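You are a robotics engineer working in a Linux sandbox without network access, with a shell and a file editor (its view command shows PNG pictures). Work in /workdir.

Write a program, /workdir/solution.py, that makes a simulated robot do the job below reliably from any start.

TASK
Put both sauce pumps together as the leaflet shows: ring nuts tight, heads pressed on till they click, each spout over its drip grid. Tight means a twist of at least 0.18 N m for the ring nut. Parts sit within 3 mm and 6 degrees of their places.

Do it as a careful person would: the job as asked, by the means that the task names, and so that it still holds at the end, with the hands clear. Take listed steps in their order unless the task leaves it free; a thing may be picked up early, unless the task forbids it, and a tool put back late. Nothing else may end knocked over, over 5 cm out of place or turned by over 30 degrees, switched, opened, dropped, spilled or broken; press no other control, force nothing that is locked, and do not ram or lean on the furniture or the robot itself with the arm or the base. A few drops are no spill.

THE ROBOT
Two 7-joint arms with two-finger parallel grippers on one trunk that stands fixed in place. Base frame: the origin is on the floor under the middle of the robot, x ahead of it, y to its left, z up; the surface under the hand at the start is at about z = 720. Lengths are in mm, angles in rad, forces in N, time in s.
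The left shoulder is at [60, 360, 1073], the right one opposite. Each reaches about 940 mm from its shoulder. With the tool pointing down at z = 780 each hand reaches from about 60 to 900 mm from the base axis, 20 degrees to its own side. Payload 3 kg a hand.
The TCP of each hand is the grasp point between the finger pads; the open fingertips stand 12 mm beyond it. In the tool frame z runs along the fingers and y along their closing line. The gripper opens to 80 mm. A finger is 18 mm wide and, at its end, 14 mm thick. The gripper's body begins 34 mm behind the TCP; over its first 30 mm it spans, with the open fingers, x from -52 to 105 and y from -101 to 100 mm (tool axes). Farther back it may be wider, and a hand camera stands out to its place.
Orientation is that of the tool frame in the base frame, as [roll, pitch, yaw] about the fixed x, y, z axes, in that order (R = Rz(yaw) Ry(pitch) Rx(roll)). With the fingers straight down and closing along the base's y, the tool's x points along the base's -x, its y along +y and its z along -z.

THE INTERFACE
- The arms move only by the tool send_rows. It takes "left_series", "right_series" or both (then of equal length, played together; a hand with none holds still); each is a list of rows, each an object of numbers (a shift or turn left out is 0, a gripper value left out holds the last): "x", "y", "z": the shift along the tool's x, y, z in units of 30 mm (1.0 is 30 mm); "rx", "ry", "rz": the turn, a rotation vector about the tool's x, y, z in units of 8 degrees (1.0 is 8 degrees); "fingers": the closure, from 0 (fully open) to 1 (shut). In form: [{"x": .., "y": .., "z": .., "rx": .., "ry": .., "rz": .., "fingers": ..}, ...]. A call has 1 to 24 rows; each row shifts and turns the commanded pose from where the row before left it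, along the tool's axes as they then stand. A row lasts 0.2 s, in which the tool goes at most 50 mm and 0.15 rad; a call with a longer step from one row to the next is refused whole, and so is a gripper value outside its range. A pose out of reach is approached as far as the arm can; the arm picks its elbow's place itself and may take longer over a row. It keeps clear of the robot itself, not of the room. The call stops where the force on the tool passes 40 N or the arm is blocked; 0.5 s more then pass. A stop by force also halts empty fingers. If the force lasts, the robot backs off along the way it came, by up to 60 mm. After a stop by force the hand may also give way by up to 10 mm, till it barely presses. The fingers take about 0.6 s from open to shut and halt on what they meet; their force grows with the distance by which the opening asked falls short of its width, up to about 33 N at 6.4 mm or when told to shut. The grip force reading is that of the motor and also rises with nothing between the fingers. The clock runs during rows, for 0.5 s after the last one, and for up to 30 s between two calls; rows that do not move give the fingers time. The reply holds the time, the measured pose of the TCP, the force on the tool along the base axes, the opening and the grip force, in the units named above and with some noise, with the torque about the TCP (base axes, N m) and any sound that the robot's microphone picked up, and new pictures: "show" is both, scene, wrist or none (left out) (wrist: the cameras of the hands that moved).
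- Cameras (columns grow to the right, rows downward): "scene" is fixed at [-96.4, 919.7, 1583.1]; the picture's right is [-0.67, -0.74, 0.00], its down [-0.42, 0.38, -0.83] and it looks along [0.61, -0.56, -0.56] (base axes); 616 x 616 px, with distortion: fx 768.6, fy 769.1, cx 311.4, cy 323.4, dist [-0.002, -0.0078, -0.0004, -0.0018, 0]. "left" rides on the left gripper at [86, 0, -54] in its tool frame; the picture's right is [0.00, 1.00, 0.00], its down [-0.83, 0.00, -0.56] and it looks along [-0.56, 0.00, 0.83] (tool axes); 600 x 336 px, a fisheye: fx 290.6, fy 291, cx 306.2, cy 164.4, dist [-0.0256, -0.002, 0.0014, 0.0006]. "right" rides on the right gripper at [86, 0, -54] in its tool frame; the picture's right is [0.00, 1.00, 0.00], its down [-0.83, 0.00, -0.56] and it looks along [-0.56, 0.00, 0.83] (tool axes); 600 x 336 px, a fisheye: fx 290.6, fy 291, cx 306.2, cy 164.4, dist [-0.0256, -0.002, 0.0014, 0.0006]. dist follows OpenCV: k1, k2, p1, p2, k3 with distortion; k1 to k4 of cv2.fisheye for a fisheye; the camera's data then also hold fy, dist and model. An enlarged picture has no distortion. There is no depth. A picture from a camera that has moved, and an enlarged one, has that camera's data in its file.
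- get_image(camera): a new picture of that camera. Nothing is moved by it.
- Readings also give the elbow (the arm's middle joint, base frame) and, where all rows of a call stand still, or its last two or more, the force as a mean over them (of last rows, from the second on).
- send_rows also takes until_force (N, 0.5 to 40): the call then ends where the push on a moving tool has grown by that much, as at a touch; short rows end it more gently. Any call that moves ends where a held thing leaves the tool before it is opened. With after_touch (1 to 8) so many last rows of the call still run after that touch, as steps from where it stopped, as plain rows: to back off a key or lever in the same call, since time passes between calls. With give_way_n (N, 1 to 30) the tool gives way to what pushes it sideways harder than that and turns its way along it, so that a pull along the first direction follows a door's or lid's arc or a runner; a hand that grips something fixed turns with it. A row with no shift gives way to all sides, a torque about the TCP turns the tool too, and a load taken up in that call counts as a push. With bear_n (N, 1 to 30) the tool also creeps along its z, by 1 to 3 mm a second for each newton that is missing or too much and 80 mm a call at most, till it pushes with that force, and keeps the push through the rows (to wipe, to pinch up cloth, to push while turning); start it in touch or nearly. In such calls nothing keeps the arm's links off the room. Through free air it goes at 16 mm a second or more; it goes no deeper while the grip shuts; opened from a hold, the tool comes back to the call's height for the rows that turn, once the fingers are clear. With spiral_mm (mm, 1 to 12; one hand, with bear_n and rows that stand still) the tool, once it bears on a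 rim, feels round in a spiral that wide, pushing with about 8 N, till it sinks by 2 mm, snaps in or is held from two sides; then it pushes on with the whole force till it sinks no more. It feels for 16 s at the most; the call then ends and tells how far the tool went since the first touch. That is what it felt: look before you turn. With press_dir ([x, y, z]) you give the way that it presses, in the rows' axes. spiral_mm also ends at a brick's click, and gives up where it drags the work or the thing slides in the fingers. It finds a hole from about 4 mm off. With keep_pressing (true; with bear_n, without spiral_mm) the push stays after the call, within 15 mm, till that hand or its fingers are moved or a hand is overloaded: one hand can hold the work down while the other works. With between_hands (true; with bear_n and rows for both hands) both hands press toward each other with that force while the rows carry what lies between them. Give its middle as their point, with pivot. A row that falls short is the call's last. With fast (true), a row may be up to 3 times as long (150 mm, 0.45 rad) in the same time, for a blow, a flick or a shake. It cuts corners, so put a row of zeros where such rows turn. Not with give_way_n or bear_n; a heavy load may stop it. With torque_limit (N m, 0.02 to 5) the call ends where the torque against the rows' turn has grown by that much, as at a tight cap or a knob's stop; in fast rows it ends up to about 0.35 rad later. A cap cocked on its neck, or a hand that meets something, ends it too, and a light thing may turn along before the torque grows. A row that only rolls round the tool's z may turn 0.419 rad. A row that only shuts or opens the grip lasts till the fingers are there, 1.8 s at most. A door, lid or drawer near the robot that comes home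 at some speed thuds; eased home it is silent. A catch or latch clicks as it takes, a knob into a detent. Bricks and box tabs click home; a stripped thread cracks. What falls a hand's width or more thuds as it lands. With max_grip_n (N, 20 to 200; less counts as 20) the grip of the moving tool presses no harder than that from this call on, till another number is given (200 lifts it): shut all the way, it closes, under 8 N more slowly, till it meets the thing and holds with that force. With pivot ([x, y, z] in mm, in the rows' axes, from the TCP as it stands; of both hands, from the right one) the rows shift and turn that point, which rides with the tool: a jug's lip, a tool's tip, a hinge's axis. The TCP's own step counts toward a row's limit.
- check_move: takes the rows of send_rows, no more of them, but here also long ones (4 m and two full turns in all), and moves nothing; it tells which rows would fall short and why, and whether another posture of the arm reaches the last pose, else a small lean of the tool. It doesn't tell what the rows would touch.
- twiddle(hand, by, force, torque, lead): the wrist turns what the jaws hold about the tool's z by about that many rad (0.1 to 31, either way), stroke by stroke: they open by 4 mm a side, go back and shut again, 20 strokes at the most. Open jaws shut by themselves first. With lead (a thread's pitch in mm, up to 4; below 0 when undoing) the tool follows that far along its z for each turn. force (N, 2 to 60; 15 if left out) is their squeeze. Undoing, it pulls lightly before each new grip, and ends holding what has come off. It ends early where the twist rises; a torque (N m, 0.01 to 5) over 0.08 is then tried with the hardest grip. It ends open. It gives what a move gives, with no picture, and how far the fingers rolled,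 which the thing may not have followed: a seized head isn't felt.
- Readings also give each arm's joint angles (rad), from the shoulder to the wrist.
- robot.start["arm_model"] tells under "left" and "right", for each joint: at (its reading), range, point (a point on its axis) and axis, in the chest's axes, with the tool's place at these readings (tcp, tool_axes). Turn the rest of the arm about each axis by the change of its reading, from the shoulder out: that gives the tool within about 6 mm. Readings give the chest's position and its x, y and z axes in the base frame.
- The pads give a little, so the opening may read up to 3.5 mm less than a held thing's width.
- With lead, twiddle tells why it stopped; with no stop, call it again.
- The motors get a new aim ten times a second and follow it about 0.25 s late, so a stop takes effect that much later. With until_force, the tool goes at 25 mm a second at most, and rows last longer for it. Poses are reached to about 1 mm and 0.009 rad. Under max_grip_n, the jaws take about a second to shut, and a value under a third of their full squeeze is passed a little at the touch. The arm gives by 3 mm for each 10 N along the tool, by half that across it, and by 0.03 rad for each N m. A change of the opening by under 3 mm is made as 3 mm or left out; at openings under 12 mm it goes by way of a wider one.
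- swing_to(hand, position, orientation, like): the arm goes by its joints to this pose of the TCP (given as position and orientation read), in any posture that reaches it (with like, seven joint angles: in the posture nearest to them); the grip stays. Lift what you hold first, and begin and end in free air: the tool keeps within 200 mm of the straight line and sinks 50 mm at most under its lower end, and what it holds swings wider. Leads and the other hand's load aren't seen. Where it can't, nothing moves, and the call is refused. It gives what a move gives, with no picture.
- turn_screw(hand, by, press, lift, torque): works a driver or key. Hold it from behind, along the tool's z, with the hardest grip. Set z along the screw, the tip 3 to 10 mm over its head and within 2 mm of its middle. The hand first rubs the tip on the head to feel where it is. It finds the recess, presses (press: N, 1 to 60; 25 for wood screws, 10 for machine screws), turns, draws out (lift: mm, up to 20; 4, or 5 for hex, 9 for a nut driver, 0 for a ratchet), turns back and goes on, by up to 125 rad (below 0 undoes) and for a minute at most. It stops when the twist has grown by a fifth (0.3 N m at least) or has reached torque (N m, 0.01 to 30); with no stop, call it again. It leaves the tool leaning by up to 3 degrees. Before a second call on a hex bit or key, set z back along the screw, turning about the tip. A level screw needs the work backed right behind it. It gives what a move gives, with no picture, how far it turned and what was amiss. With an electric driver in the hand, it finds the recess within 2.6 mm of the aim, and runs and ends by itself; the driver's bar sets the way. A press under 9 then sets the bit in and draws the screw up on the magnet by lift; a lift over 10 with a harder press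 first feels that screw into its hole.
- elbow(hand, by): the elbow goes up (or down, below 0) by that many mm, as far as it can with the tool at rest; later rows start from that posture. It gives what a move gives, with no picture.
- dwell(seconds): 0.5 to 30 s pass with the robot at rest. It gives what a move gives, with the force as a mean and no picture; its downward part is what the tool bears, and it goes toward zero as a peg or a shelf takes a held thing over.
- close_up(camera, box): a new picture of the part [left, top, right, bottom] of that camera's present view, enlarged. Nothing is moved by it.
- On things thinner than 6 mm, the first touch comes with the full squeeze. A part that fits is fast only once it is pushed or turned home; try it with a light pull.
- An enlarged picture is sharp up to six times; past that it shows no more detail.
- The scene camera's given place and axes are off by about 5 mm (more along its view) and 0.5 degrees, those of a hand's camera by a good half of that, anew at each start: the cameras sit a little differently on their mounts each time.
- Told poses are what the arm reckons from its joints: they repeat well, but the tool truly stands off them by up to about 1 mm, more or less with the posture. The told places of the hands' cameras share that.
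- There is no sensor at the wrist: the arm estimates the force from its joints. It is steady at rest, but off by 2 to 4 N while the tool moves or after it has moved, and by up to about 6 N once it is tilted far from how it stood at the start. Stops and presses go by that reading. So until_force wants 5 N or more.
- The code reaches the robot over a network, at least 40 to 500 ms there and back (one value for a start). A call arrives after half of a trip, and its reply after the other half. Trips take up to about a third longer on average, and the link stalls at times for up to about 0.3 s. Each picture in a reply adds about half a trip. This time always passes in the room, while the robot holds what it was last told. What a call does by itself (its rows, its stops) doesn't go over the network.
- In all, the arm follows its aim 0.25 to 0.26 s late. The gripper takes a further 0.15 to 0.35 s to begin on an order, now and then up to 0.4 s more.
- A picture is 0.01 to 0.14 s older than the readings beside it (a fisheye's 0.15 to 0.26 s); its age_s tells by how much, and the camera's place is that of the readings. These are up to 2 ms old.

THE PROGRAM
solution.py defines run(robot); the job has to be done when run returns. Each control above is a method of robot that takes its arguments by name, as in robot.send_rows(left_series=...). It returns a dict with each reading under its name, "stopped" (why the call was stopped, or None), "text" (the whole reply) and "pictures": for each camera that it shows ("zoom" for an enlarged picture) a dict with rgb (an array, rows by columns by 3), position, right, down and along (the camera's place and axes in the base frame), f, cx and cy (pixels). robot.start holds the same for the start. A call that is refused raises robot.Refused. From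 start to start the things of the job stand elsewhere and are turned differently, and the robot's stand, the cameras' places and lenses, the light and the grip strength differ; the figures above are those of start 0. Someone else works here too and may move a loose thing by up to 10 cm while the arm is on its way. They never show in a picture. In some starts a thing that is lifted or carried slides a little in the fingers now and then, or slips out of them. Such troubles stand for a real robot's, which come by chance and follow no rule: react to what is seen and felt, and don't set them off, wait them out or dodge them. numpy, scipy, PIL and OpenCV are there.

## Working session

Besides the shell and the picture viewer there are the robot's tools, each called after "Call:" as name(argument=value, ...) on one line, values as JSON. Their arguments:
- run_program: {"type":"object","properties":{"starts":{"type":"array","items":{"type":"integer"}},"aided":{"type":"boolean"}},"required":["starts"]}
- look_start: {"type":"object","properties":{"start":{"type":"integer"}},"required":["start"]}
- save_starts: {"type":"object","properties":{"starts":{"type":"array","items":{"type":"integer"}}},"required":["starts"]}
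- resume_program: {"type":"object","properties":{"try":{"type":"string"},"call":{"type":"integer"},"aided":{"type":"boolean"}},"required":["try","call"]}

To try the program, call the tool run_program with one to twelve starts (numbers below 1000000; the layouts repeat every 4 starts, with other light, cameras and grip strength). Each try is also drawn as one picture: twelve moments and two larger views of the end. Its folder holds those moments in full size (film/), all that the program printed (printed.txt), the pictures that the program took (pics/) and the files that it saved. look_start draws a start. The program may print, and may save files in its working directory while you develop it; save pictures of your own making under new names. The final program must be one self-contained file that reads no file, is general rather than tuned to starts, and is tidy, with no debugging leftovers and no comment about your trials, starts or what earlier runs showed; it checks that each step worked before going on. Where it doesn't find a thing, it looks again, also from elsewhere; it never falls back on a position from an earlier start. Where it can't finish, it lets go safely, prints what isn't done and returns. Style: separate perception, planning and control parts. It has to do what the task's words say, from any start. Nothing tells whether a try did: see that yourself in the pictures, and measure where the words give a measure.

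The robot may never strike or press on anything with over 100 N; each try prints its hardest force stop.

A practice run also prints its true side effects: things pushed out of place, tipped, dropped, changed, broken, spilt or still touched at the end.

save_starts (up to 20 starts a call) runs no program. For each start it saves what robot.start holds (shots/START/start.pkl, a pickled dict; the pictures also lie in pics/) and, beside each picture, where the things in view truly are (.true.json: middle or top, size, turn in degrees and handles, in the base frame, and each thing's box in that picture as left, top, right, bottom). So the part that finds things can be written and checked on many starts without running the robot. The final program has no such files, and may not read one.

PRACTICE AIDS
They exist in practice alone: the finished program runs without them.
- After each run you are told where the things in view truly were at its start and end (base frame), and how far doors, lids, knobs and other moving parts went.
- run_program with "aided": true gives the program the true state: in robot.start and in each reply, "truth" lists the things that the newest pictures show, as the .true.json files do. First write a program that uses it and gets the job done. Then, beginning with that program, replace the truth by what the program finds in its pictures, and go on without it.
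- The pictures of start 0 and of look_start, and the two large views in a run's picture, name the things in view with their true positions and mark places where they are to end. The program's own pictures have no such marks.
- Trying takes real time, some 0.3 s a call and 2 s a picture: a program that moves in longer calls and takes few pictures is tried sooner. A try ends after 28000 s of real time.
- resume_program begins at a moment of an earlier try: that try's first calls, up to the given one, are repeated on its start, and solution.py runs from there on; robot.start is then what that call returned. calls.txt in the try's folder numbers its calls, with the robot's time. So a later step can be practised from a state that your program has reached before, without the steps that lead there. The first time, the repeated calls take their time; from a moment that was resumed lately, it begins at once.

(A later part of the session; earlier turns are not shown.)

Call:
run_program(starts=[45,47,48,49,50,51,52,54])

```text
start 45: the program ran to its end; ended at 1244 s after 930 calls; force stops 0; side effects: none; picture: runs/030_start45/film.png
truly, at the start (base frame, mm): sauce station middle [790.0, 208.0, 769.0], turned -94.0 degrees; drip grid middle [637.0, 274.0, 730.0], turned -101.0 degrees; pump lid middle [845.0, 405.0, 738.0], turned -87.0 degrees; pump barrel middle [945.0, 540.0, 766.0], turned -116.0 degrees; valve ball middle [586.0, 194.0, 738.0], turned -70.0 degrees; spring middle [789.0, -148.0, 748.0], turned -104.0 degrees; plunger middle [707.0, 564.0, 762.0], turned -64.0 degrees; portion collar middle [741.0, 28.0, 729.0], turned -104.0 degrees; drip grid middle [607.0, 67.0, 730.0], turned -87.0 degrees; pump lid middle [844.0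, -31.0, 738.0], turned -72.0 degrees; pump barrel middle [868.0, -183.0, 769.0], turned -94.0 degrees; valve ball middle [602.0, 152.0, 738.0], turned -70.0 degrees; spring middle [703.0, -140.0, 748.0], turned -72.0 degrees; plunger middle [815.0, 535.0, 762.0], turned -101.0 degrees; portion collar middle [662.0, 57.0, 729.0], turned -104.0 degrees; ring nut middle [741.0, 411.0, 736.0], turned -81.0 degrees
truly, at the end (base frame, mm): sauce station middle [790.0, 209.0, 769.0], turned -94.0 degrees; drip grid middle [729.0, 155.0, 738.0], turned -94.0 degrees; pump lid middle [822.0, 265.0, 823.0], turned -4.0 degrees; valve ball middle [816.0, 149.0, 769.0], turned 118.0 degrees; spring middle [817.0, 149.0, 791.0], turned -25.0 degrees; plunger middle [822.0, 265.0, 856.0], turned -108.0 degrees; portion collar middle [815.0, 149.0, 861.0], turned -168.0 degrees; drip grid middle [736.0, 270.0, 738.0], turned -93.0 degrees; pump lid middle [816.0, 149.0, 823.0], turned -94.0 degrees; pump barrel middle [822.0, 265.0, 805.0], turned -39.0 degrees; valve ball middle [822.0, 265.0, 769.0], turned 64.0 degrees; spring middle [823.0, 265.0, 791.0], turned -94.0 degrees; plunger middle [815.0, 149.0, 856.0], turned -16.0 degrees; portion collar middle [822.0, 265.0, 861.0], turned -137.0 degrees; ring nut middle [822.0, 265.0, 842.0], turned 108.0 degrees; pump head middle [784.0, 267.0, 894.0], turned -93.0 degrees
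Both pumps are put together.

start 47: the program ran to its end; ended at 1484 s after 955 calls; force stops 0; side effects: none; picture: runs/030_start47/film.png
truly, at the start (base frame, mm): sauce station middle [816.0, 198.0, 769.0], turned -96.0 degrees; drip grid middle [641.0, 326.0, 730.0], turned -64.0 degrees; pump lid middle [881.0, 426.0, 738.0], turned -99.0 degrees; pump barrel middle [886.0, 535.0, 769.0], turned -103.0 degrees; valve ball middle [632.0, 204.0, 738.0], turned -110.0 degrees; spring middle [796.0, -148.0, 748.0], turned -65.0 degrees; plunger middle [734.0, 559.0, 762.0], turned -104.0 degrees; portion collar middle [740.0, -3.0, 729.0], turned -105.0 degrees; drip grid middle [611.0, 75.0, 730.0], turned -83.0 degrees; pump lid middle [871.0, -20.0, 738.0], turned -102.0 degrees; pump barrel middle [858.0, -142.0, 769.0], turned -61.0 degrees; valve ball middle [617.0, 163.0, 738.0], turned -110.0 degrees; spring middle [751.0, -177.0, 748.0], turned -85.0 degrees; plunger middle [802.0, 573.0, 762.0], turned -89.0 degrees; portion collar middle [673.0, 108.0, 729.0], turned -89.0 degrees; ring nut middle [764.0, 422.0, 736.0], turned -58.0 degrees
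truly, at the end (base frame, mm): sauce station middle [816.0, 198.0, 769.0], turned -96.0 degrees; drip grid middle [753.0, 147.0, 738.0], turned -96.0 degrees; pump lid middle [850.0, 253.0, 823.0], turned 174.0 degrees; pump barrel middle [840.0, 139.0, 805.0], turned -122.0 degrees; valve ball middle [851.0, 254.0, 769.0], turned -149.0 degrees; spring middle [840.0, 138.0, 791.0], turned -81.0 degrees; plunger middle [850.0, 254.0, 856.0], turned -93.0 degrees; portion collar middle [838.0, 138.0, 861.0], turned -150.0 degrees; drip grid middle [764.0, 262.0, 738.0], turned -94.0 degrees; pump lid middle [839.0, 138.0, 823.0], turned 174.0 degrees; pump barrel middle [851.0, 254.0, 805.0], turned -33.0 degrees; valve ball middle [840.0, 139.0, 769.0], turned -101.0 degrees; spring middle [851.0, 253.0, 791.0], turned -83.0 degrees; plunger middle [839.0, 138.0, 856.0], turned -37.0 degrees; portion collar middle [851.0, 253.0, 861.0], turned -93.0 degrees; ring nut middle [839.0, 138.0, 842.0], turned 126.0 degrees
lid of the yellow pump: the lid slipped out of the fingers
barrel of the red pump: the barrel slipped out of the fingers
Both pumps are put together.

start 48: the program ran to its end; ended at 1391 s after 838 calls; force stops 0; side effects: none; picture: runs/030_start48/film.png
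truly, at the start (base frame, mm): sauce station middle [767.0, 184.0, 769.0], turned -87.0 degrees; drip grid middle [618.0, 369.0, 730.0], turned -89.0 degrees; pump lid middle [864.0, 407.0, 738.0], turned -76.0 degrees; pump barrel middle [858.0, 547.0, 769.0], turned -106.0 degrees; valve ball middle [590.0, 227.0, 738.0], turned -100.0 degrees; spring middle [775.0, -67.0, 748.0], turned -104.0 degrees; plunger middle [733.0, 469.0, 762.0], turned -91.0 degrees; portion collar middle [755.0, 16.0, 729.0], turned -83.0 degrees; drip grid middle [617.0, 45.0, 730.0], turned -71.0 degrees; pump lid middle [866.0, -31.0, 738.0], turned -95.0 degrees; pump barrel middle [853.0, -172.0, 769.0], turned -101.0 degrees; valve ball middle [582.0, 184.0, 738.0], turned -100.0 degrees; spring middle [711.0, -128.0, 748.0], turned -108.0 degrees; plunger middle [796.0, 568.0, 762.0], turned -99.0 degrees; portion collar middle [715.0, 33.0, 729.0], turned -85.0 degrees; ring nut middle [714.0, 388.0, 736.0], turned -116.0 degrees
truly, at the end (base frame, mm): sauce station middle [767.0, 184.0, 769.0], turned -87.0 degrees; drip grid middle [711.0, 124.0, 738.0], turned -87.0 degrees; pump lid middle [792.0, 244.0, 823.0], turned -87.0 degrees; pump barrel middle [799.0, 127.0, 805.0], turned -144.0 degrees; valve ball middle [799.0, 127.0, 769.0], turned -101.0 degrees; spring middle [799.0, 128.0, 791.0], turned -128.0 degrees; plunger middle [792.0, 244.0, 856.0], turned 104.0 degrees; portion collar middle [792.0, 244.0, 861.0], turned -128.0 degrees; drip grid middle [706.0, 238.0, 738.0], turned -87.0 degrees; pump lid middle [799.0, 127.0, 823.0], turned -88.0 degrees; pump barrel middle [792.0, 243.0, 805.0], turned -46.0 degrees; valve ball middle [792.0, 243.0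, 769.0], turned 2.0 degrees; spring middle [793.0, 244.0, 791.0], turned -88.0 degrees; plunger middle [799.0, 128.0, 855.0], turned -91.0 degrees; portion collar middle [799.0, 127.0, 861.0], turned -115.0 degrees; ring nut middle [792.0, 244.0, 842.0], turned 62.0 degrees
Both pumps are put together.

start 49: the program ran to its end; ended at 1216 s after 917 calls; force stops 0; side effects: none; picture: runs/030_start49/film.png
truly, at the start (base frame, mm): sauce station middle [790.0, 208.0, 769.0], turned -94.0 degrees; drip grid middle [637.0, 274.0, 730.0], turned -101.0 degrees; pump lid middle [845.0, 405.0, 738.0], turned -87.0 degrees; pump barrel middle [945.0, 540.0, 766.0], turned -116.0 degrees; valve ball middle [586.0, 194.0, 738.0], turned -70.0 degrees; spring middle [789.0, -148.0, 748.0], turned -104.0 degrees; plunger middle [707.0, 564.0, 762.0], turned -64.0 degrees; portion collar middle [741.0, 28.0, 729.0], turned -104.0 degrees; drip grid middle [607.0, 67.0, 730.0], turned -87.0 degrees; pump lid middle [844.0, -31.0, 738.0], turned -72.0 degrees; pump barrel middle [868.0, -183.0, 769.0], turned -94.0 degrees; valve ball middle [602.0, 152.0, 738.0], turned -70.0 degrees; spring middle [703.0, -140.0, 748.0], turned -72.0 degrees; plunger middle [815.0, 535.0, 762.0], turned -101.0 degrees; portion collar middle [662.0, 57.0, 729.0], turned -104.0 degrees; ring nut middle [741.0, 411.0, 736.0], turned -81.0 degrees
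truly, at the end (base frame, mm): sauce station middle [790.0, 208.0, 769.0], turned -94.0 degrees; drip grid middle [728.0, 155.0, 738.0], turned -93.0 degrees; pump lid middle [823.0, 264.0, 823.0], turned -4.0 degrees; pump barrel middle [815.0, 148.0, 805.0], turned -120.0 degrees; valve ball middle [815.0, 148.0, 769.0], turned -128.0 degrees; spring middle [816.0, 148.0, 791.0], turned -66.0 degrees; plunger middle [822.0, 264.0, 856.0], turned 81.0 degrees; portion collar middle [815.0, 149.0, 861.0], turned -170.0 degrees; drip grid middle [736.0, 269.0, 738.0], turned -94.0 degrees; pump lid middle [815.0, 149.0, 823.0], turned -94.0 degrees; pump barrel middle [823.0, 264.0, 805.0], turned -46.0 degrees; valve ball middle [823.0, 264.0, 769.0], turned -57.0 degrees; spring middle [823.0, 263.0, 791.0], turned -49.0 degrees; plunger middle [815.0, 149.0, 855.0], turned 23.0 degrees; portion collar middle [823.0, 264.0, 861.0], turned -138.0 degrees; ring nut middle [823.0, 264.0, 842.0], turned 103.0 degrees
Both pumps are put together.

start 50: the program ran to its end; ended at 1475 s after 972 calls; force stops 0; side effects: none; picture: runs/030_start50/film.png
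truly, at the start (base frame, mm): sauce station middle [820.0, 188.0, 769.0], turned -104.0 degrees; drip grid middle [598.0, 346.0, 730.0], turned -91.0 degrees; pump lid middle [890.0, 416.0, 738.0], turned -94.0 degrees; pump barrel middle [875.0, 562.0, 769.0], turned -89.0 degrees; valve ball middle [588.0, 192.0, 738.0], turned -56.0 degrees; spring middle [779.0, -140.0, 748.0], turned -113.0 degrees; plunger middle [785.0, 425.0, 762.0], turned -121.0 degrees; portion collar middle [779.0, 5.0, 729.0], turned -111.0 degrees; drip grid middle [620.0, 86.0, 730.0], turned -89.0 degrees; pump lid middle [879.0, -42.0, 738.0], turned -94.0 degrees; pump barrel middle [888.0, -143.0, 769.0], turned -125.0 degrees; valve ball middle [613.0, 155.0, 738.0], turned -56.0 degrees; spring middle [779.0, -188.0, 748.0], turned -98.0 degrees; plunger middle [746.0, 534.0, 762.0], turned -57.0 degrees; portion collar middle [731.0, 16.0, 729.0], turned -74.0 degrees; ring nut middle [700.0, 368.0, 736.0], turned -88.0 degrees
truly, at the end (base frame, mm): sauce station middle [820.0, 188.0, 769.0], turned -104.0 degrees; drip grid middle [748.0, 147.0, 738.0], turned -104.0 degrees; pump lid middle [862.0, 237.0, 823.0], turned -105.0 degrees; valve ball middle [834.0, 125.0, 769.0], turned -128.0 degrees; spring middle [834.0, 124.0, 791.0], turned -108.0 degrees; plunger middle [862.0, 237.0, 856.0], turned -70.0 degrees; portion collar middle [833.0, 125.0, 861.0], turned -136.0 degrees; drip grid middle [779.0, 257.0, 738.0], turned -105.0 degrees; pump lid middle [834.0, 124.0, 823.0], turned 75.0 degrees; pump barrel middle [862.0, 237.0, 805.0], turned -82.0 degrees; valve ball middle [862.0, 237.0, 769.0], turned -99.0 degrees; spring middle [863.0, 236.0, 791.0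], turned -93.0 degrees; plunger middle [833.0, 125.0, 856.0], turned 151.0 degrees; portion collar middle [862.0, 237.0, 861.0], turned -108.0 degrees; ring nut middle [862.0, 237.0, 842.0], turned 113.0 degrees; pump head middle [826.0, 246.0, 895.0], turned -104.0 degrees
spring of the red pump: the spring slipped out of the fingers
Both pumps are put together.

start 51: the program ran to its end; ended at 1314 s after 929 calls; force stops 1, the hardest at 40 N; side effects: none; picture: runs/030_start51/film.png
truly, at the start (base frame, mm): sauce station middle [816.0, 198.0, 769.0], turned -96.0 degrees; drip grid middle [641.0, 326.0, 730.0], turned -64.0 degrees; pump lid middle [881.0, 426.0, 738.0], turned -99.0 degrees; pump barrel middle [886.0, 535.0, 769.0], turned -103.0 degrees; valve ball middle [632.0, 204.0, 738.0], turned -110.0 degrees; spring middle [796.0, -148.0, 748.0], turned -65.0 degrees; plunger middle [734.0, 559.0, 762.0], turned -104.0 degrees; portion collar middle [740.0, -3.0, 729.0], turned -105.0 degrees; drip grid middle [611.0, 75.0, 730.0], turned -83.0 degrees; pump lid middle [871.0, -20.0, 738.0], turned -102.0 degrees; pump barrel middle [858.0, -142.0, 769.0], turned -61.0 degrees; valve ball middle [617.0, 163.0, 738.0], turned -110.0 degrees; spring middle [751.0, -177.0, 748.0], turned -85.0 degrees; plunger middle [802.0, 573.0, 762.0], turned -89.0 degrees; portion collar middle [673.0, 108.0, 729.0], turned -89.0 degrees; ring nut middle [764.0, 422.0, 736.0], turned -58.0 degrees
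truly, at the end (base frame, mm): sauce station middle [816.0, 198.0, 769.0], turned -96.0 degrees; drip grid middle [753.0, 146.0, 738.0], turned -96.0 degrees; pump lid middle [851.0, 254.0, 823.0], turned 174.0 degrees; pump barrel middle [839.0, 138.0, 805.0], turned -118.0 degrees; valve ball middle [851.0, 254.0, 769.0], turned 133.0 degrees; spring middle [840.0, 138.0, 791.0], turned -66.0 degrees; plunger middle [850.0, 253.0, 856.0], turned 129.0 degrees; portion collar middle [838.0, 138.0, 861.0], turned -150.0 degrees; drip grid middle [763.0, 262.0, 738.0], turned -97.0 degrees; pump lid middle [839.0, 138.0, 823.0], turned 174.0 degrees; pump barrel middle [851.0, 254.0, 805.0], turned -27.0 degrees; valve ball middle [839.0, 138.0, 769.0], turned 117.0 degrees; spring middle [852.0, 253.0, 791.0], turned -30.0 degrees; plunger middle [839.0, 138.0, 856.0], turned -92.0 degrees; portion collar middle [850.0, 253.0, 861.0], turned -101.0 degrees; ring nut middle [839.0, 138.0, 842.0], turned 132.0 degrees
collar of the red pump: the left fingers shut to 18 mm on a part of 22 mm
head of the yellow pump: the yellow head slipped out of the fingers
Both pumps are put together.

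start 52: the program ran to its end; ended at 1215 s after 849 calls; force stops 0; side effects: none; picture: runs/030_start52/film.png
truly, at the start (base frame, mm): sauce station middle [767.0, 184.0, 769.0], turned -87.0 degrees; drip grid middle [618.0, 369.0, 730.0], turned -89.0 degrees; pump lid middle [864.0, 407.0, 738.0], turned -76.0 degrees; pump barrel middle [858.0, 547.0, 769.0], turned -106.0 degrees; valve ball middle [590.0, 227.0, 738.0], turned -100.0 degrees; spring middle [775.0, -67.0, 748.0], turned -104.0 degrees; plunger middle [733.0, 469.0, 762.0], turned -91.0 degrees; portion collar middle [755.0, 16.0, 729.0], turned -83.0 degrees; drip grid middle [617.0, 45.0, 730.0], turned -71.0 degrees; pump lid middle [866.0, -31.0, 738.0], turned -95.0 degrees; pump barrel middle [853.0, -172.0, 769.0], turned -101.0 degrees; valve ball middle [582.0, 184.0, 738.0], turned -100.0 degrees; spring middle [711.0, -128.0, 748.0], turned -108.0 degrees; plunger middle [796.0, 568.0, 762.0], turned -99.0 degrees; portion collar middle [715.0, 33.0, 729.0], turned -85.0 degrees; ring nut middle [714.0, 388.0, 736.0], turned -116.0 degrees
truly, at the end (base frame, mm): sauce station middle [767.0, 184.0, 769.0], turned -87.0 degrees; drip grid middle [712.0, 124.0, 738.0], turned -87.0 degrees; pump lid middle [793.0, 243.0, 823.0], turned -88.0 degrees; pump barrel middle [799.0, 127.0, 805.0], turned -145.0 degrees; valve ball middle [799.0, 127.0, 769.0], turned 149.0 degrees; spring middle [799.0, 127.0, 791.0], turned 107.0 degrees; plunger middle [793.0, 243.0, 856.0], turned -135.0 degrees; portion collar middle [792.0, 243.0, 861.0], turned -130.0 degrees; drip grid middle [705.0, 238.0, 738.0], turned -87.0 degrees; pump lid middle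 [799.0, 128.0, 823.0], turned -87.0 degrees; pump barrel middle [793.0, 243.0, 805.0], turned -49.0 degrees; valve ball middle [793.0, 243.0, 769.0], turned -29.0 degrees; spring middle [793.0, 243.0, 791.0], turned -99.0 degrees; plunger middle [799.0, 127.0, 855.0], turned -131.0 degrees; portion collar middle [799.0, 127.0, 861.0], turned -112.0 degrees; ring nut middle [793.0, 243.0, 842.0], turned 62.0 degrees
head of the red pump: the red head is not where it was
Both pumps are put together.

start 54: the program ran to its end; ended at 1272 s after 920 calls; force stops 0; side effects: none; picture: runs/030_start54/film.png
truly, at the start (base frame, mm): sauce station middle [820.0, 188.0, 769.0], turned -104.0 degrees; drip grid middle [598.0, 346.0, 730.0], turned -91.0 degrees; pump lid middle [890.0, 416.0, 738.0], turned -94.0 degrees; pump barrel middle [875.0, 562.0, 769.0], turned -89.0 degrees; valve ball middle [588.0, 192.0, 738.0], turned -56.0 degrees; spring middle [779.0, -140.0, 748.0], turned -113.0 degrees; plunger middle [785.0, 425.0, 762.0], turned -121.0 degrees; portion collar middle [779.0, 5.0, 729.0], turned -111.0 degrees; drip grid middle [620.0, 86.0, 730.0], turned -89.0 degrees; pump lid middle [879.0, -42.0, 738.0], turned -94.0 degrees; pump barrel middle [888.0, -143.0, 769.0], turned -125.0 degrees; valve ball middle [613.0, 155.0, 738.0], turned -56.0 degrees; spring middle [779.0, -188.0, 748.0], turned -98.0 degrees; plunger middle [746.0, 534.0, 762.0], turned -57.0 degrees; portion collar middle [731.0, 16.0, 729.0], turned -74.0 degrees; ring nut middle [700.0, 368.0, 736.0], turned -88.0 degrees
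truly, at the end (base frame, mm): sauce station middle [820.0, 188.0, 769.0], turned -104.0 degrees; drip grid middle [750.0, 146.0, 738.0], turned 75.0 degrees; pump lid middle [863.0, 236.0, 823.0], turned -105.0 degrees; pump barrel middle [833.0, 124.0, 805.0], turned -109.0 degrees; valve ball middle [833.0, 124.0, 769.0], turned 37.0 degrees; spring middle [864.0, 236.0, 791.0], turned -141.0 degrees; plunger middle [862.0, 236.0, 856.0], turned -20.0 degrees; portion collar middle [833.0, 124.0, 861.0], turned -134.0 degrees; drip grid middle [778.0, 258.0, 738.0], turned -104.0 degrees; pump lid middle [834.0, 124.0, 823.0], turned -105.0 degrees; pump barrel middle [863.0, 236.0, 805.0], turned -81.0 degrees; valve ball middle [863.0, 236.0, 769.0], turned -132.0 degrees; spring middle [834.0, 123.0, 791.0], turned -88.0 degrees; plunger middle [833.0, 124.0, 856.0], turned 32.0 degrees; portion collar middle [862.0, 236.0, 861.0], turned -99.0 degrees; ring nut middle [863.0, 236.0, 842.0], turned 130.0 degrees
drip grid of the yellow pump: the drip grid has slid too far in the fingers
Both pumps are put together.
```

```bash
cd /workdir; grep -n "SETBACK\|STOP:.*40\|STOP:force" runs/030_start51/log.txt | grep -v "until\|torque" | cut -c1-260; grep -B16 -A22 "fingers shut to 18" runs/030_start51/log.txt | cut -c1-175; echo; grep -h "\* hole\|\* coil" runs/030*/log.txt | awk '{print $3,$4}' | sort | awk '{a[$1]=a[$1]" "$2} END{for(k in a) print k,a[k]}'
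```

```text
41:[62|95] send_ l 1 {'bear_n': 8, 'press_dir': [0.5192729584437525, 0.010761503682776022, 0.8545406863734214], 'spiral_mm': 3} [757.8 262.9 751.9] F [1.1 0.  0.3] M [-0.03 -0.06  0.21] w 49.5 STOP:stopped in row 1 (left hand): the force on the tool passed its
877:[740|1081] * SETBACK the left fingers shut to 18 mm on a part of 22 mm
1046:[878|1251] send_ l 23  [646.2 347.4 772. ] F [-1.5  0.5 -1.2] M [-0.06 -0.36  0.08] w 33.1 STOP:stopped in row 6 (left hand): the held thing left the tool; the commanded pose is now the measured one stops so far: 1, the hardest at 40 N [-0.2  0.6  0.2  2.
1047:[878|1251] * SETBACK the yellow head slipped out of the fingers
[729|1067] * datum lid 0.92 at [839.1 137.8 807.6] moved [-0.7  0.2  0.2] turned [ 0.   0.  -0.8] lean 0.0 o0729_7
[729|1067] * review ring nut 0.78 at [839.5 138.  828.7] moved [ 0.4  0.2 -0.3] turned [ 0.1 -0.2  0. ] lean 0.2 o0729_8
[729|1067] * offset [ 0.3  0.1 -0.3] across 0.1 along 0.5 yaw 0.0 lean 0.2
[729|1067] ==== checkpoint 14  call 729 real 1909 cpu 96
[729|1067]   route portion collar left cost 1.2 tilt 15 yaw -20->-26 to [848. 253. 855.]
[730|1071] send_ l 5  [616.7 128.1 874. ] F [-0.4  1.7 -1.4] M [-0.14 -0.24  0.02] w 62.0  stops so far: 1, the hardest at 40 N 
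[731|1072] send_ l 1  [616.8 128.2 873.9] F [-0.1  1.9 -0.9] M [-0.14 -0.21  0.  ] w 62.0  stops so far: 1, the hardest at 40 N 
[732|1072] * confirm portion collar 0.85 at [673.2 108.2 722.4] moved [0.  0.6 0. ] turned [-0. -0.  0.] lean 0.0 o0732_9
[733|1074] send_ l 1 {'fingers': np.float64(0.6)} [616.8 128.1 873.9] F [-0.2  2.  -0.9] M [-0.15 -0.22  0.  ] w 32.0  stops so far: 1, the hardest at 40 N 
[734|1075] send_ l 4  [673.3 108.5 769.5] F [0.1 0.1 0.6] M [-0.09 -0.31 -0.03] w 32.0  stops so far: 1, the hardest at 40 N 
[735|1076] send_ l 1  [673.1 108.1 768.3] F [ 0.6  2.  -1.3] M [-0.31 -0.13  0.05] w 32.0  stops so far: 1, the hardest at 40 N 
[736|1077] send_ l 1  [673.1 108.1 768.3] F [ 0.6  2.1 -1.4] M [-0.33 -0.12  0.04] w 32.0  stops so far: 1, the hardest at 40 N 
[737|1077] * confirm portion collar 0.96 at [672.7 108.4 722.4] moved [-0.4  0.2  0. ] turned [-0. -0.  0.] lean 0.0 o0737_0
[738|1078] send_ l 1  [672.6 108.8 758.1] F [ 1.1  1.8 -0.5] M [-0.18 -0.13  0.03] w 32.0  stops so far: 1, the hardest at 40 N 
[739|1080] send_ l 5 {'until_force': 7.0} [673.  108.7 738.4] F [-1.   1.4  1.3] M [-0.08 -0.21  0.21] w 32.0  stops so far: 1, the hardest at 40 N 
[740|1081] send_ l 1 {'max_grip_n': 200, 'fingers': np.float64(0.78)} [673.  108.7 738.5] F [-1.   1.5  1.3] M [-0.08 -0.22  0.2 ] w 17.9  stops so far: 1, the hardest at 40 N
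[740|1081] * SETBACK the left fingers shut to 18 mm on a part of 22 mm
[741|1082] send_ l 1 {'fingers': np.float64(0.6)} [673.  108.8 738.4] F [-1.   1.4  1.3] M [-0.09 -0.21  0.21] w 32.0  stops so far: 1, the hardest at 40 N 
[742|1083] send_ l 3  [672.4 109.3 838.6] F [ 1.8  1.2 -0.4] M [-0.08 -0.04  0.21] w 32.0  stops so far: 1, the hardest at 40 N 
[743|1086] send_ l 6  [ 582.2  141.3 1013.6] F [-0.3 -0.2  0.8] M [ 0.15 -0.14  0.16] w 32.0  stops so far: 1, the hardest at 40 N 
[744|1086] send_ l 1  [ 582.6  141.2 1013.4] F [-0.2  0.6  0.6] M [ 0.08 -0.12  0.11] w 32.0  stops so far: 1, the hardest at 40 N 
[745|1087] send_ l 1  [ 582.5  141.2 1013.4] F [-0.3  0.6  0.6] M [ 0.08 -0.13  0.1 ] w 32.0  stops so far: 1, the hardest at 40 N 
[747|1091] swing l 0  [691.9 213.7 971.9] F [ 2.2 -0.2 -2.9] M [ 0.07 -0.05  0.32] w 32.0  stops so far: 1, the hardest at 40 N [ 0.2  0.4  0.   1.8  0.   1.  -1.5]
[748|1092] send_ l 3  [691.  213.3 897.9] F [ 1.9  0.4 -0.4] M [0.09 0.16 0.11] w 32.0  stops so far: 1, the hardest at 40 N 
[749|1093] send_ l 1  [690.9 213.1 898.1] F [ 2.2  0.6 -0.4] M [0.09 0.2  0.12] w 32.0  stops so far: 1, the hardest at 40 N 
[750|1094] send_ l 1  [691.  213.2 898. ] F [ 2.1  0.5 -0.4] M [0.09 0.19 0.1 ] w 32.0  stops so far: 1, the hardest at 40 N 
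[751|1094] * sighting portion collar 0.83 at [701.6  43.3 722.4] moved [0. 0. 0.] turned [0. 0. 0.] lean 0.0 o0751_1
[751|1094] * sighting portion collar 0.54 at [706.4  34.9 733.4] moved [0. 0. 0.] turned [0. 0. 0.] lean 90.0 o0751_2
[751|1094] * sighting portion collar 0.43 at [699.5  45.8 733.4] moved [0. 0. 0.] turned [0. 0. 0.] lean 90.0 o0751_3
[751|1094]   route portion collar left cost 1.3 tilt 15 yaw -10->-26 to [848. 253. 855.]
[752|1097] send_ l 3  [690.8 213.3 971.6] F [ 0.7  1.1 -0.9] M [-0.14 -0.1   0.01] w 32.0  stops so far: 1, the hardest at 40 N 
[753|1100] swing l 0  [642.4  53.8 971.9] F [1.8 1.1 1.5] M [-0.1  -0.01  0.17] w 32.0  stops so far: 1, the hardest at 40 N [ 0.5  0.4 -0.   1.9 -0.1  0.7  0.4]
[754|1102] send_ l 3  [642.1  53.6 874. ] F [ 1.   1.6 -0.6] M [-0.15 -0.05  0.16] w 32.0  stops so far: 1, the hardest at 40 N 
[755|1102] send_ l 1  [642.1  53.5 874. ] F [-1.4  1.1  0.6] M [-0.06 -0.21  0.26] w 32.0  stops so far: 1, the hardest at 40 N 
[756|1102] * confirm portion collar 0.85 at [702.5  44.4 722.4] moved [0.8 1.1 0. ] turned [-0. -0.  0.] lean 0.0 o0756_4
[757|1104] send_ l 4  [702.   43.7 768.4] F [ 1.6 -1.2  1.3] M [0.2  0.06 0.18] w 32.0  stops so far: 1, the hardest at 40 N 
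[758|1105] send_ l 1  [701.9  44.2 768. ] F [0.5 0.7 1.7] M [ 0.02 -0.06  0.16] w 32.0  stops so far: 1, the hardest at 40 N 
[759|1106] send_ l 1  [702.   44.1 768.1] F [0.4 0.7 1.7] M [ 0.01 -0.07  0.18] w 32.0  stops so far: 1, the hardest at 40 N 
[760|1106] * confirm portion collar 0.96 at [701.8  44.7 722.4] moved [-0.6  0.3  0. ] turned [-0. -0.  0.] lean 0.0 o0760_5

hole  0.89 0.89 0.90 0.91 0.92 0.92 0.94 0.94 0.95 0.95 0.96 0.97 0.98 0.99 0.99 1.00
coil  1.53 2.43 3.29 3.46 3.47 3.48 3.83 4.05 4.06 4.19 4.40 4.77 4.85 4.88 5.07 5.66
```

```bash
cd /workdir; sed -n 22,52p runs/030_start51/log.txt | cut -c1-200; sed -n 41p runs/030_start51/log.txt | cut -c200-700; echo; grep -c spiral_mm runs/02[5-9]*/log.txt runs/030*/log.txt | grep -v ":0"; grep -h -B1 spiral_mm runs/02[5-9]*/log.txt runs/030*/log.txt | cut -c1-100 | grep lowered
```

```text
[43|72] send_ l 6 {'until_force': 7.0} [605.8  74.6 742.1] F [-0.2  0.2  0.5] M [-0.12 -0.2   0.16] w 60.1   
[44|73] send_ l 1 {'max_grip_n': 200, 'fingers': np.float64(0.43)} [605.7  74.5 742.2] F [-0.4 -0.1 -1.2] M [-0.11 -0.13  0.07] w 49.5   
[45|74] send_ l 1  [605.   74.6 772. ] F [-0.5 -0.1  0.9] M [-0.01 -0.07  0.03] w 49.5   
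[45|74] * carry 13 [ 32.  41.  37. 112.  85.]
[46|78] send_ l 13  [758.7 262.1 828.8] F [0.  0.8 0.1] M [-0.1  -0.21  0.12] w 49.5   [ 0.   0.7  0.   1.9 -0.6  0.   0.6]
[49|80] * in hand drip grid 0.52 at [766.1 260.9 809.2] moved [ 2.2 -0.4  0.2] turned [0.1 0.3 0.1] lean 0.4 o0049_3
[49|80] * guide station 0.88 at [816.1 198.8 722.8] moved [-0.1  0.8  0.4] turned [ 0. -0. -0.] lean 0.0 o0049_4
[50|81] send_ l 1  [757.  263.5 795.8] F [-1.1  0.2 -1. ] M [-0.03 -0.24  0.05] w 49.5   
[53|83] * in hand drip grid 0.62 at [764.8 262.4 776.1] moved [ 0.3 -0.1 -0.1] turned [0.2 0.2 0.6] lean 0.3 o0053_5
[53|83] * guide station 0.90 at [815.8 198.7 723. ] moved [-0.3 -0.1  0.6] turned [0. 0. 0.] lean 0.0 o0053_6
[54|84] send_ l 1  [755.6 263.9 765.6] F [0.2 0.7 0.1] M [-0.17 -0.08  0.16] w 49.5   
[56|85] * in hand drip grid 0.56 at [762.8 263.1 745.8] moved [-0.8  0.4 -0. ] turned [0.2 0.4 0.8] lean 0.2 o0056_7
[56|85] * guide station 0.94 at [815.4 198.6 723.1] moved [-0.4 -0.1  0.7] turned [ 0. -0. -0.] lean 0.0 o0056_8
[57|86] send_ l 1  [755.3 262.6 760.4] F [ 1.8  0.9 -1.1] M [-0.08  0.05  0.05] w 49.5   
[58|87] send_ l 1  [756.  263.8 760.4] F [1.  3.1 0.5] M [-0.22 -0.04 -0.06] w 49.5   
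[59|88] send_ l 1  [756.3 263.1 760.3] F [1.2 3.1 0.4] M [-0.26 -0.05 -0.17] w 49.5   
[60|90] send_ l 8 {'until_force': 7.0} [756.4 262.3 754.7] F [ 3.  -1.3  3.1] M [-0.05  0.08  0.47] w 49.5   
[61|91] send_ l 2 {'until_force': 7.0} [756.6 262.2 754.6] F [ 3.9 -2.3  6. ] M [-0.24 -0.02  0.45] w 49.5   
[61|91] * lowered drip grid False short 1.5 [ 3.9 -2.3  6. ]
[62|95] send_ l 1 {'bear_n': 8, 'press_dir': [0.5192729584437525, 0.010761503682776022, 0.8545406863734214], 'spiral_mm': 3} [757.8 262.9 751.9] F [1.1 0.  0.3] M [-0.03 -0.06  0.21] w 49.5 STOP:stopp
[62|95] * lowered drip grid False short -1.2 [1.1 0.  0.3]
[63|96] send_ l 1 {'fingers': np.float64(0.25)} [757.8 262.8 751.9] F [ 1.5 -0.3 -0.5] M [-0.06  0.01  0.24] w 59.7  stops so far: 1, the hardest at 40 N 
[64|97] send_ l 1  [758.1 262.6 785.6] F [ 2.   1.7 -0.4] M [-0.34  0.09 -0.02] w 59.7  stops so far: 1, the hardest at 40 N 
[65|98] send_ l 4  [710.7 271.7 900. ] F [-0.9 -0.6 -0.7] M [-0.05 -0.08  0.08] w 59.7  stops so far: 1, the hardest at 40 N 
[66|99] send_ l 1  [710.8 271.4 900.4] F [-0.8 -0.2  0. ] M [-0.06 -0.1   0.02] w 59.7  stops so far: 1, the hardest at 40 N 
[67|100] send_ l 1  [710.7 271.3 900.3] F [-0.7 -0.2  0. ] M [-0.06 -0.1   0.03] w 59.7  stops so far: 1, the hardest at 40 N 
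[68|100] * datum station 0.91 at [815.6 198.4 722.7] moved [-1.7 -0.1  0.3] turned [-0.  -0.   0.1] lean 0.0 o0068_9
[68|100] * review drip grid 0.76 at [762.6 262.  730.4] moved [-0.8  0.4 -0.2] turned [-0.1  0.4 -1.4] lean 0.4 o0068_0
[68|100] * offset [-0.7  0.4 -0.2] across 0.8 along -0.3 yaw -1.4 lean 0.4
[68|100] ==== checkpoint 1  call 68 real 160 cpu 25
[68|100]   route drip grid left cost 5.5 tilt 25 yaw 26->-5 to [752. 146. 733.]
ped in row 1 (left hand): the force on the tool passed its limit at 40 N (the readings are from after the stop); the commanded pose is now the measured one the left tool went since the first touch: [1.6, 0.5, -3.0] | stops so far: 1, the hardest at 40 N 

runs/025_start33/log.txt:1
runs/025_start36/log.txt:2
runs/027_start39/log.txt:1
runs/027_start40/log.txt:1
runs/027_start43/log.txt:1
runs/027_start46/log.txt:2
runs/030_start45/log.txt:1
runs/030_start51/log.txt:1
runs/030_start54/log.txt:1
[60|80] * lowered drip grid False short 1.6 [ 6.7 -0.9  4.5]
[64|96] * lowered drip grid False short 1.7 [ 3.1 -0.2  7.5]
[992|1528] * lowered collar True short 30.4 [ 0.9 -0.1  1. ]
[390|498] * lowered spring True short 29.2 [-2.8  0.   2. ]
[721|976] * lowered collar True short 28.0 [-2.1  1.4  0.7]
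[392|646] * lowered spring True short 28.8 [0.2 0.6 1.3]
[639|799] * lowered plunger True short 27.8 [-0.4 -0.6 -1.9]
[963|1320] * lowered collar True short 37.9 [-2.1 -0.5  0.1]
[530|647] * lowered plunger True short 29.1 [ 1.7 -0.3  0.3]
[61|91] * lowered drip grid False short 1.5 [ 3.9 -2.3  6. ]
[425|545] * lowered spring True short 28.2 [-0.2 -2.1 -3. ]
```

```bash
cd /workdir; sed -n 1,235p src/e_planning.py
```

```text
# ======================================================================================
# PLANNING 1: the leaflet
# ======================================================================================


@dataclass(eq=False)
class Step:
    """A step of the leaflet. Its heights are those of the part's foot above the station's."""

    name: str
    kinds: dict          # the kind of part for each sauce
    guide: str           # what the part is lined up on
    datum: str           # what its place is checked against
    mouth: float         # where it begins to go in or on
    stop: float          # how far the hand takes it down
    rest: float          # where it ends
    lands: bool = True   # whether it is felt to land at the stop; if not, it is let fall from there
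    fastened: bool = False
    x: float = WELL_X


def either(kind):
    return dict.fromkeys(SAUCE_TINTS, kind)


LEAFLET = [Step("drip grid", either(GRID), "station", "station", 15, 11, 8, lands=False, x=SEAT_X),
           Step("lid", either(LID), "station", "station", 92, 85, 85),
           Step("barrel", either(BARREL), "lid", "lid", 116, 36, 36),
           Step("ball", either(BALL), "barrel", "barrel", 128, 128, 38, lands=False),
           Step("spring", either(SPRING), "barrel", "barrel", 128, 99, 43, lands=False),
           Step("plunger", PLUNGERS, "barrel", "barrel", 128, 96, 93, lands=False),
           Step("ring nut", either(NUT), "plunger", "lid", 171, 114, 106.5, fastened=True),
           Step("collar", either(COLLAR), "plunger", "ring nut", 171, 132.5, 132.5),
           Step("head", HEADS, "plunger", "ring nut", 171, 165.5, 157.5, fastened=True)]


class Pump:
    """One side of the station, with the colour of its sauce, the parts fitted there so far and the steps yet to do."""

    def __init__(self, station, side, tint):
        self.side, self.tint, self.parts, self.to_do = side, tint, {"station": station}, list(LEAFLET)

    def seat(self, step, height):
        return np.array([step.x, self.side * WELL_Y, height])

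    def pose(self, step, height, base):
        """The pose of a step's part at a height, facing the station's front, reckoned from a part that is fitted."""
        turn = base.pose.R if base.kind is STATION else self.parts["station"].pose.R
        return Pose(base.pose.p + turn @ (self.seat(step, height) - base.seat), turn @ about("z", 180))


# ======================================================================================
# PLANNING 2: reach, clearance, grasps, viewpoints and places to hand a part over
# ======================================================================================

FINGER_PLAY = 5.0
YAW_STEP = 10
TRANSFER_COST = 4.0
FITTING_CARE = 1.5
SWING_SAG = 65.0
CARRY_GAP, CARRY_HEIGHT = 20.0, 30.0
WRIST_RADIUS = 55.0
BETWEEN_ARMS = (640, 0)


def tool_rotation(yaw, tilt):
    """Fingers down; a positive tilt points them along the yaw and lowers the camera."""
    return about("z", yaw) @ about("y", -tilt) @ np.diag([-1.0, 1.0, -1.0])


def placed(points, positions, rotations):
    """The points of a body at each of many poses."""
    return np.matmul(points.astype(np.float32), rotations.astype(np.float32).transpose(0, 2, 1)) + positions[:, None]


class Arm:
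    """Where an arm reaches and in which posture, from the robot's model of it."""

    def __init__(self, start, side):
        model = start["arm_model"][side]
        joints = np.array(model["point"], float)
        hand, spindle = model["tcp"] - joints[5], np.array(model["axis"][6])
        self.sign = 1 if side == "left" else -1
        self.shoulder = start["chest position"] + joints[1] @ np.array(start["chest axes"])
        self.upper, self.fore = np.linalg.norm(joints[3] - joints[1]), np.linalg.norm(joints[5] - joints[3])
        self.length, self.offset = abs(hand @ spindle), np.linalg.norm(np.cross(hand, spindle))
        self.ranges = np.degrees(model["range"])

    def wrist(self, positions, rotations):
        """The wrist's place from the shoulder, and the last joint's angle (degrees)."""
        axis, back = rotations[..., 2], -rotations[..., 0]
        flange = positions - self.length * axis - self.shoulder
        outward = unit(flange - (flange * axis).sum(-1, keepdims=True) * axis)
        twist = self.sign * np.degrees(np.arctan2((np.cross(back, outward) * axis).sum(-1), (back * outward).sum(-1)))
        middle = self.ranges[6].mean()
        return flange - self.offset * outward, middle + wrap(twist - middle)

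    def underside(self, positions, rotations):
        """For each of many poses, points under the wrist and the end of the forearm."""
        wrist = self.wrist(positions, rotations)[0]
        across = unit(np.cross(rotations[..., 2], wrist))
        points = [wrist + side * across - back * unit(wrist) for side in range(-90, 91, 30) for back in (-30, 10, 50, 110)]
        return self.shoulder + np.stack(points, -2) - WRIST_RADIUS * UP

    def slack(self, positions, rotations):
        """How far (mm) the arm is from being stretched straight."""
        return self.upper + self.fore - np.linalg.norm(self.wrist(positions, rotations)[0], axis=-1)

    def joints(self, positions, rotations):
        """Joint angles (degrees) near those that reach the poses with the elbow up."""
        wrist, twist = self.wrist(positions, rotations)
        distance = np.linalg.norm(wrist, axis=-1)
        span = np.clip(distance, abs(self.upper - self.fore) + 1, self.upper + self.fore - 1)
        at_shoulder = np.arccos((self.upper ** 2 + span ** 2 - self.fore ** 2) / (2 * self.upper * span))
        at_elbow = np.arccos((self.upper ** 2 + self.fore ** 2 - span ** 2) / (2 * self.upper * self.fore))
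        lean = np.arccos(wrist[..., 2] / distance) - at_shoulder - 0.255
        bend = math.pi - at_elbow + 0.467
        tilt = np.arctan2((rotations[..., 2] * unit(wrist * [1, 1, 0])).sum(-1), -rotations[..., 2, 2])
        heading, none = -self.sign * np.arctan2(wrist[..., 1], wrist[..., 0]), np.zeros_like(lean)
        return np.degrees(np.stack([heading, lean, none, bend, none, math.pi - lean - bend - tilt, np.radians(twist)], -1))

    def strain(self, positions, rotations, rise=0.0):
        """The cost of tool poses, and of rising from them; infinite beyond reach."""
        slack = np.minimum(self.slack(positions, rotations), self.slack(positions + rise * UP, rotations))
        joints = self.joints(positions, rotations)
        spare = np.minimum(joints - self.ranges[:, 0], self.ranges[:, 1] - joints)[..., 5:].min(-1)
        cost = (20 / np.maximum(slack, 1)) ** 2 + (joints[..., 6] / 130) ** 2 + (12 / np.maximum(spare, 1)) ** 2
        return np.where((slack > 4) & (spare > 10), cost, np.inf)

    def within_reach(self, pose):
        """The pose, drawn in towards the shoulder as far as needed."""
        while self.slack(pose.p, pose.R) < 4:
            pose = pose.shifted(2 * unit((self.shoulder - pose.p) * [1, 1, 0]))
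        return pose

    def halfway(self, start, end):
        """An upright pose between two others, on the way round that the last joint has to take."""
        twist = np.mean([self.wrist(pose.p, pose.R)[1] for pose in (start, end)])
        poses = [Pose((start.p + end.p) / 2 + 40 * UP, tool_rotation(yaw, 0)) for yaw in range(0, 360, YAW_STEP)]
        return self.within_reach(min(poses, key=lambda pose: abs(self.wrist(pose.p, pose.R)[1] - twist)))


class Relief:
    """Distances from whatever stands on the bench, each thing taken as solid from its top down."""

    LAYER, LAYERS, FAR = 2.0, 120, 60

    def __init__(self, scene, *without):
        self.base, self.heights = scene.height, scene.heights(scene.bodies(*without), scene.ground)
        self.top = self.base + self.heights[self.heights > scene.ground].max(initial=CLUTTER_HEIGHT)
        self.mishaps = scene.mishaps

    def distances(self):
        """Layer by layer, the distances sideways and in any direction."""
        beside, around = [], []
        for layer in range(self.LAYERS):
            free = (self.heights <= layer * self.LAYER).astype(np.uint8)
            gaps = (cv2.distanceTransform(free, cv2.DIST_L2, 3) - 0.5) * MAP_CELL
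            beside.append(np.clip(gaps, 0, self.FAR if layer else 0).astype(np.uint8))
            around.append(np.minimum(beside[-1], around[-1] + int(self.LAYER)) if layer else beside[-1])
        return np.array(beside), np.array(around)

    def clearance(self, points, sideways=False):
        """The smallest distance of each row of points."""
        layers = np.clip((points[..., 2] - self.base) / self.LAYER + 0.45, 0, self.LAYERS - 1).astype(np.int32)
        return self.distances[0 if sideways else 1][(layers, *map_cells(points))].min(-1).astype(float)

    def crowding(self, arm, positions, rotations, opening):
        """The cost of hand poses for their nearness to things; infinite if they would touch."""
        fingers = self.clearance(placed(finger_shape(round(opening)).skin(6.0), positions, rotations), sideways=True)
        palm = self.clearance(placed(PALM.skin(11.0), positions, rotations))
        wrist = self.clearance(arm.underside(positions, rotations))
        cost = sum((wanted / np.maximum(gap, 0.1)) ** 2 for gap, wanted in ((fingers, 5), (palm, 10), (wrist, 25)))
        return np.where((fingers >= 2) & (palm >= 4) & (wrist >= 15), cost, np.inf)

    def hiding(self, point, eyes):
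        """For each eye, how much (0 to 1) the things round a point stand in the way of seeing it."""
        rays = point + unit(eyes - point)[:, None] * np.arange(24, 130, 4)[:, None]
        return np.clip(1 - self.clearance(rays) / 15, 0, 1)

    def reserve(self, points):
        """Marks the mat under and round the points as taken."""
        taken = np.zeros(MAP_SIZE, bool)
        taken[map_cells(points)] = True
        self.heights[ndimage.binary_dilation(taken, iterations=12) & (self.heights <= 0)] = 0.5


class Grasps:
    """The ways to hold a kind of part, as tool poses in its frame, in rows of one yaw each.

    Parts are held by their tops; one that has toppled can also be held low, at its waist."""

    def __init__(self, kind):
        self.kind, flat = kind, len(kind.widths) > 1
        self.yaw_step = 90 if flat else YAW_STEP
        yaws, offsets = np.arange(0, 360, self.yaw_step), (0, -5, 5, -10, 10) if flat else (0, -4, 4, -7, 7, -10, 10)
        tilts = [(tilt, False) for tilt in range(-60, 61, 5)]
        tilts += list(itertools.product((-90, -75, 75, 90), (False, True))) * bool(kind.lying)
        ways = [(yaw, tilt, low, offset) for yaw, (tilt, low), offset in itertools.product(yaws, tilts, offsets)]
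        self.rows, self.rotations = len(yaws), np.array([tool_rotation(yaw, tilt) for yaw, tilt, _, _ in ways])
        yaws, tilts, low, offsets = np.array(ways).T
        self.widths = np.where(low, kind.waist or kind.widths[0], np.array(kind.widths)[yaws // 90 % len(kind.widths)])
        heading, lean = np.radians(yaws), np.radians(np.abs(tilts))
        heights = kind.floor + FINGERTIP * np.cos(lean) + kind.ledge * np.sin(lean) - low * kind.shape.height / 2
        self.positions = np.c_[offsets * np.cos(heading), offsets * np.sin(heading), heights]
        self.costs, shortfall = (tilts / 30) ** 2 + (offsets / (10 if flat else 7)) ** 2, -offsets * np.sign(tilts)
        self.costs[(shortfall < 0) | (shortfall > 4 + np.abs(tilts) * (0.4 if flat else 0.1))] = np.inf
        for width in np.unique(self.widths):
            hand = np.vstack([finger_shape(round(width + 2 * play)).skin(8.0) for play in (2, FINGER_PLAY)] + [PALM.skin(20.0)])
            hand = hand[np.linalg.norm(hand, axis=1) < 130]
            which = np.flatnonzero(np.isfinite(self.costs) & (self.widths == width))
            touching = kind.shape.distance(placed(hand, self.positions[which], self.rotations[which])).min(1) < 1.5
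            self.costs[which[touching]] = np.inf

    @staticmethod
    @functools.lru_cache(maxsize=None)
    def of(kind):
        return Grasps(kind)

    def pose(self, index):
        return Pose(self.positions[index], self.rotations[index])

    def site_costs(self, arm, pose, relief, wanted=True):
        """The cost of each grasp with the part at this pose."""
        pose = pose.at_height(max(pose.p[2], relief.base))
        positions, rotations = pose.apply(self.positions), pose.R @ self.rotations
        allowed = np.isfinite(self.costs) & wanted & (rotations[:, 2, 2] < -0.45)
        costs = np.where(allowed, arm.strain(positions, rotations, rise=90), np.inf)
        for width in np.unique(self.widths):
            which = np.flatnonzero(np.isfinite(costs) & (self.widths == width))
            costs[which] += relief.crowding(arm, positions[which], rotations[which], width + 2 * FINGER_PLAY)
            costs[which] += 4 * relief.hiding(Part(self.kind, pose).crown, positions[which] + rotations[which] @ LENS)
```

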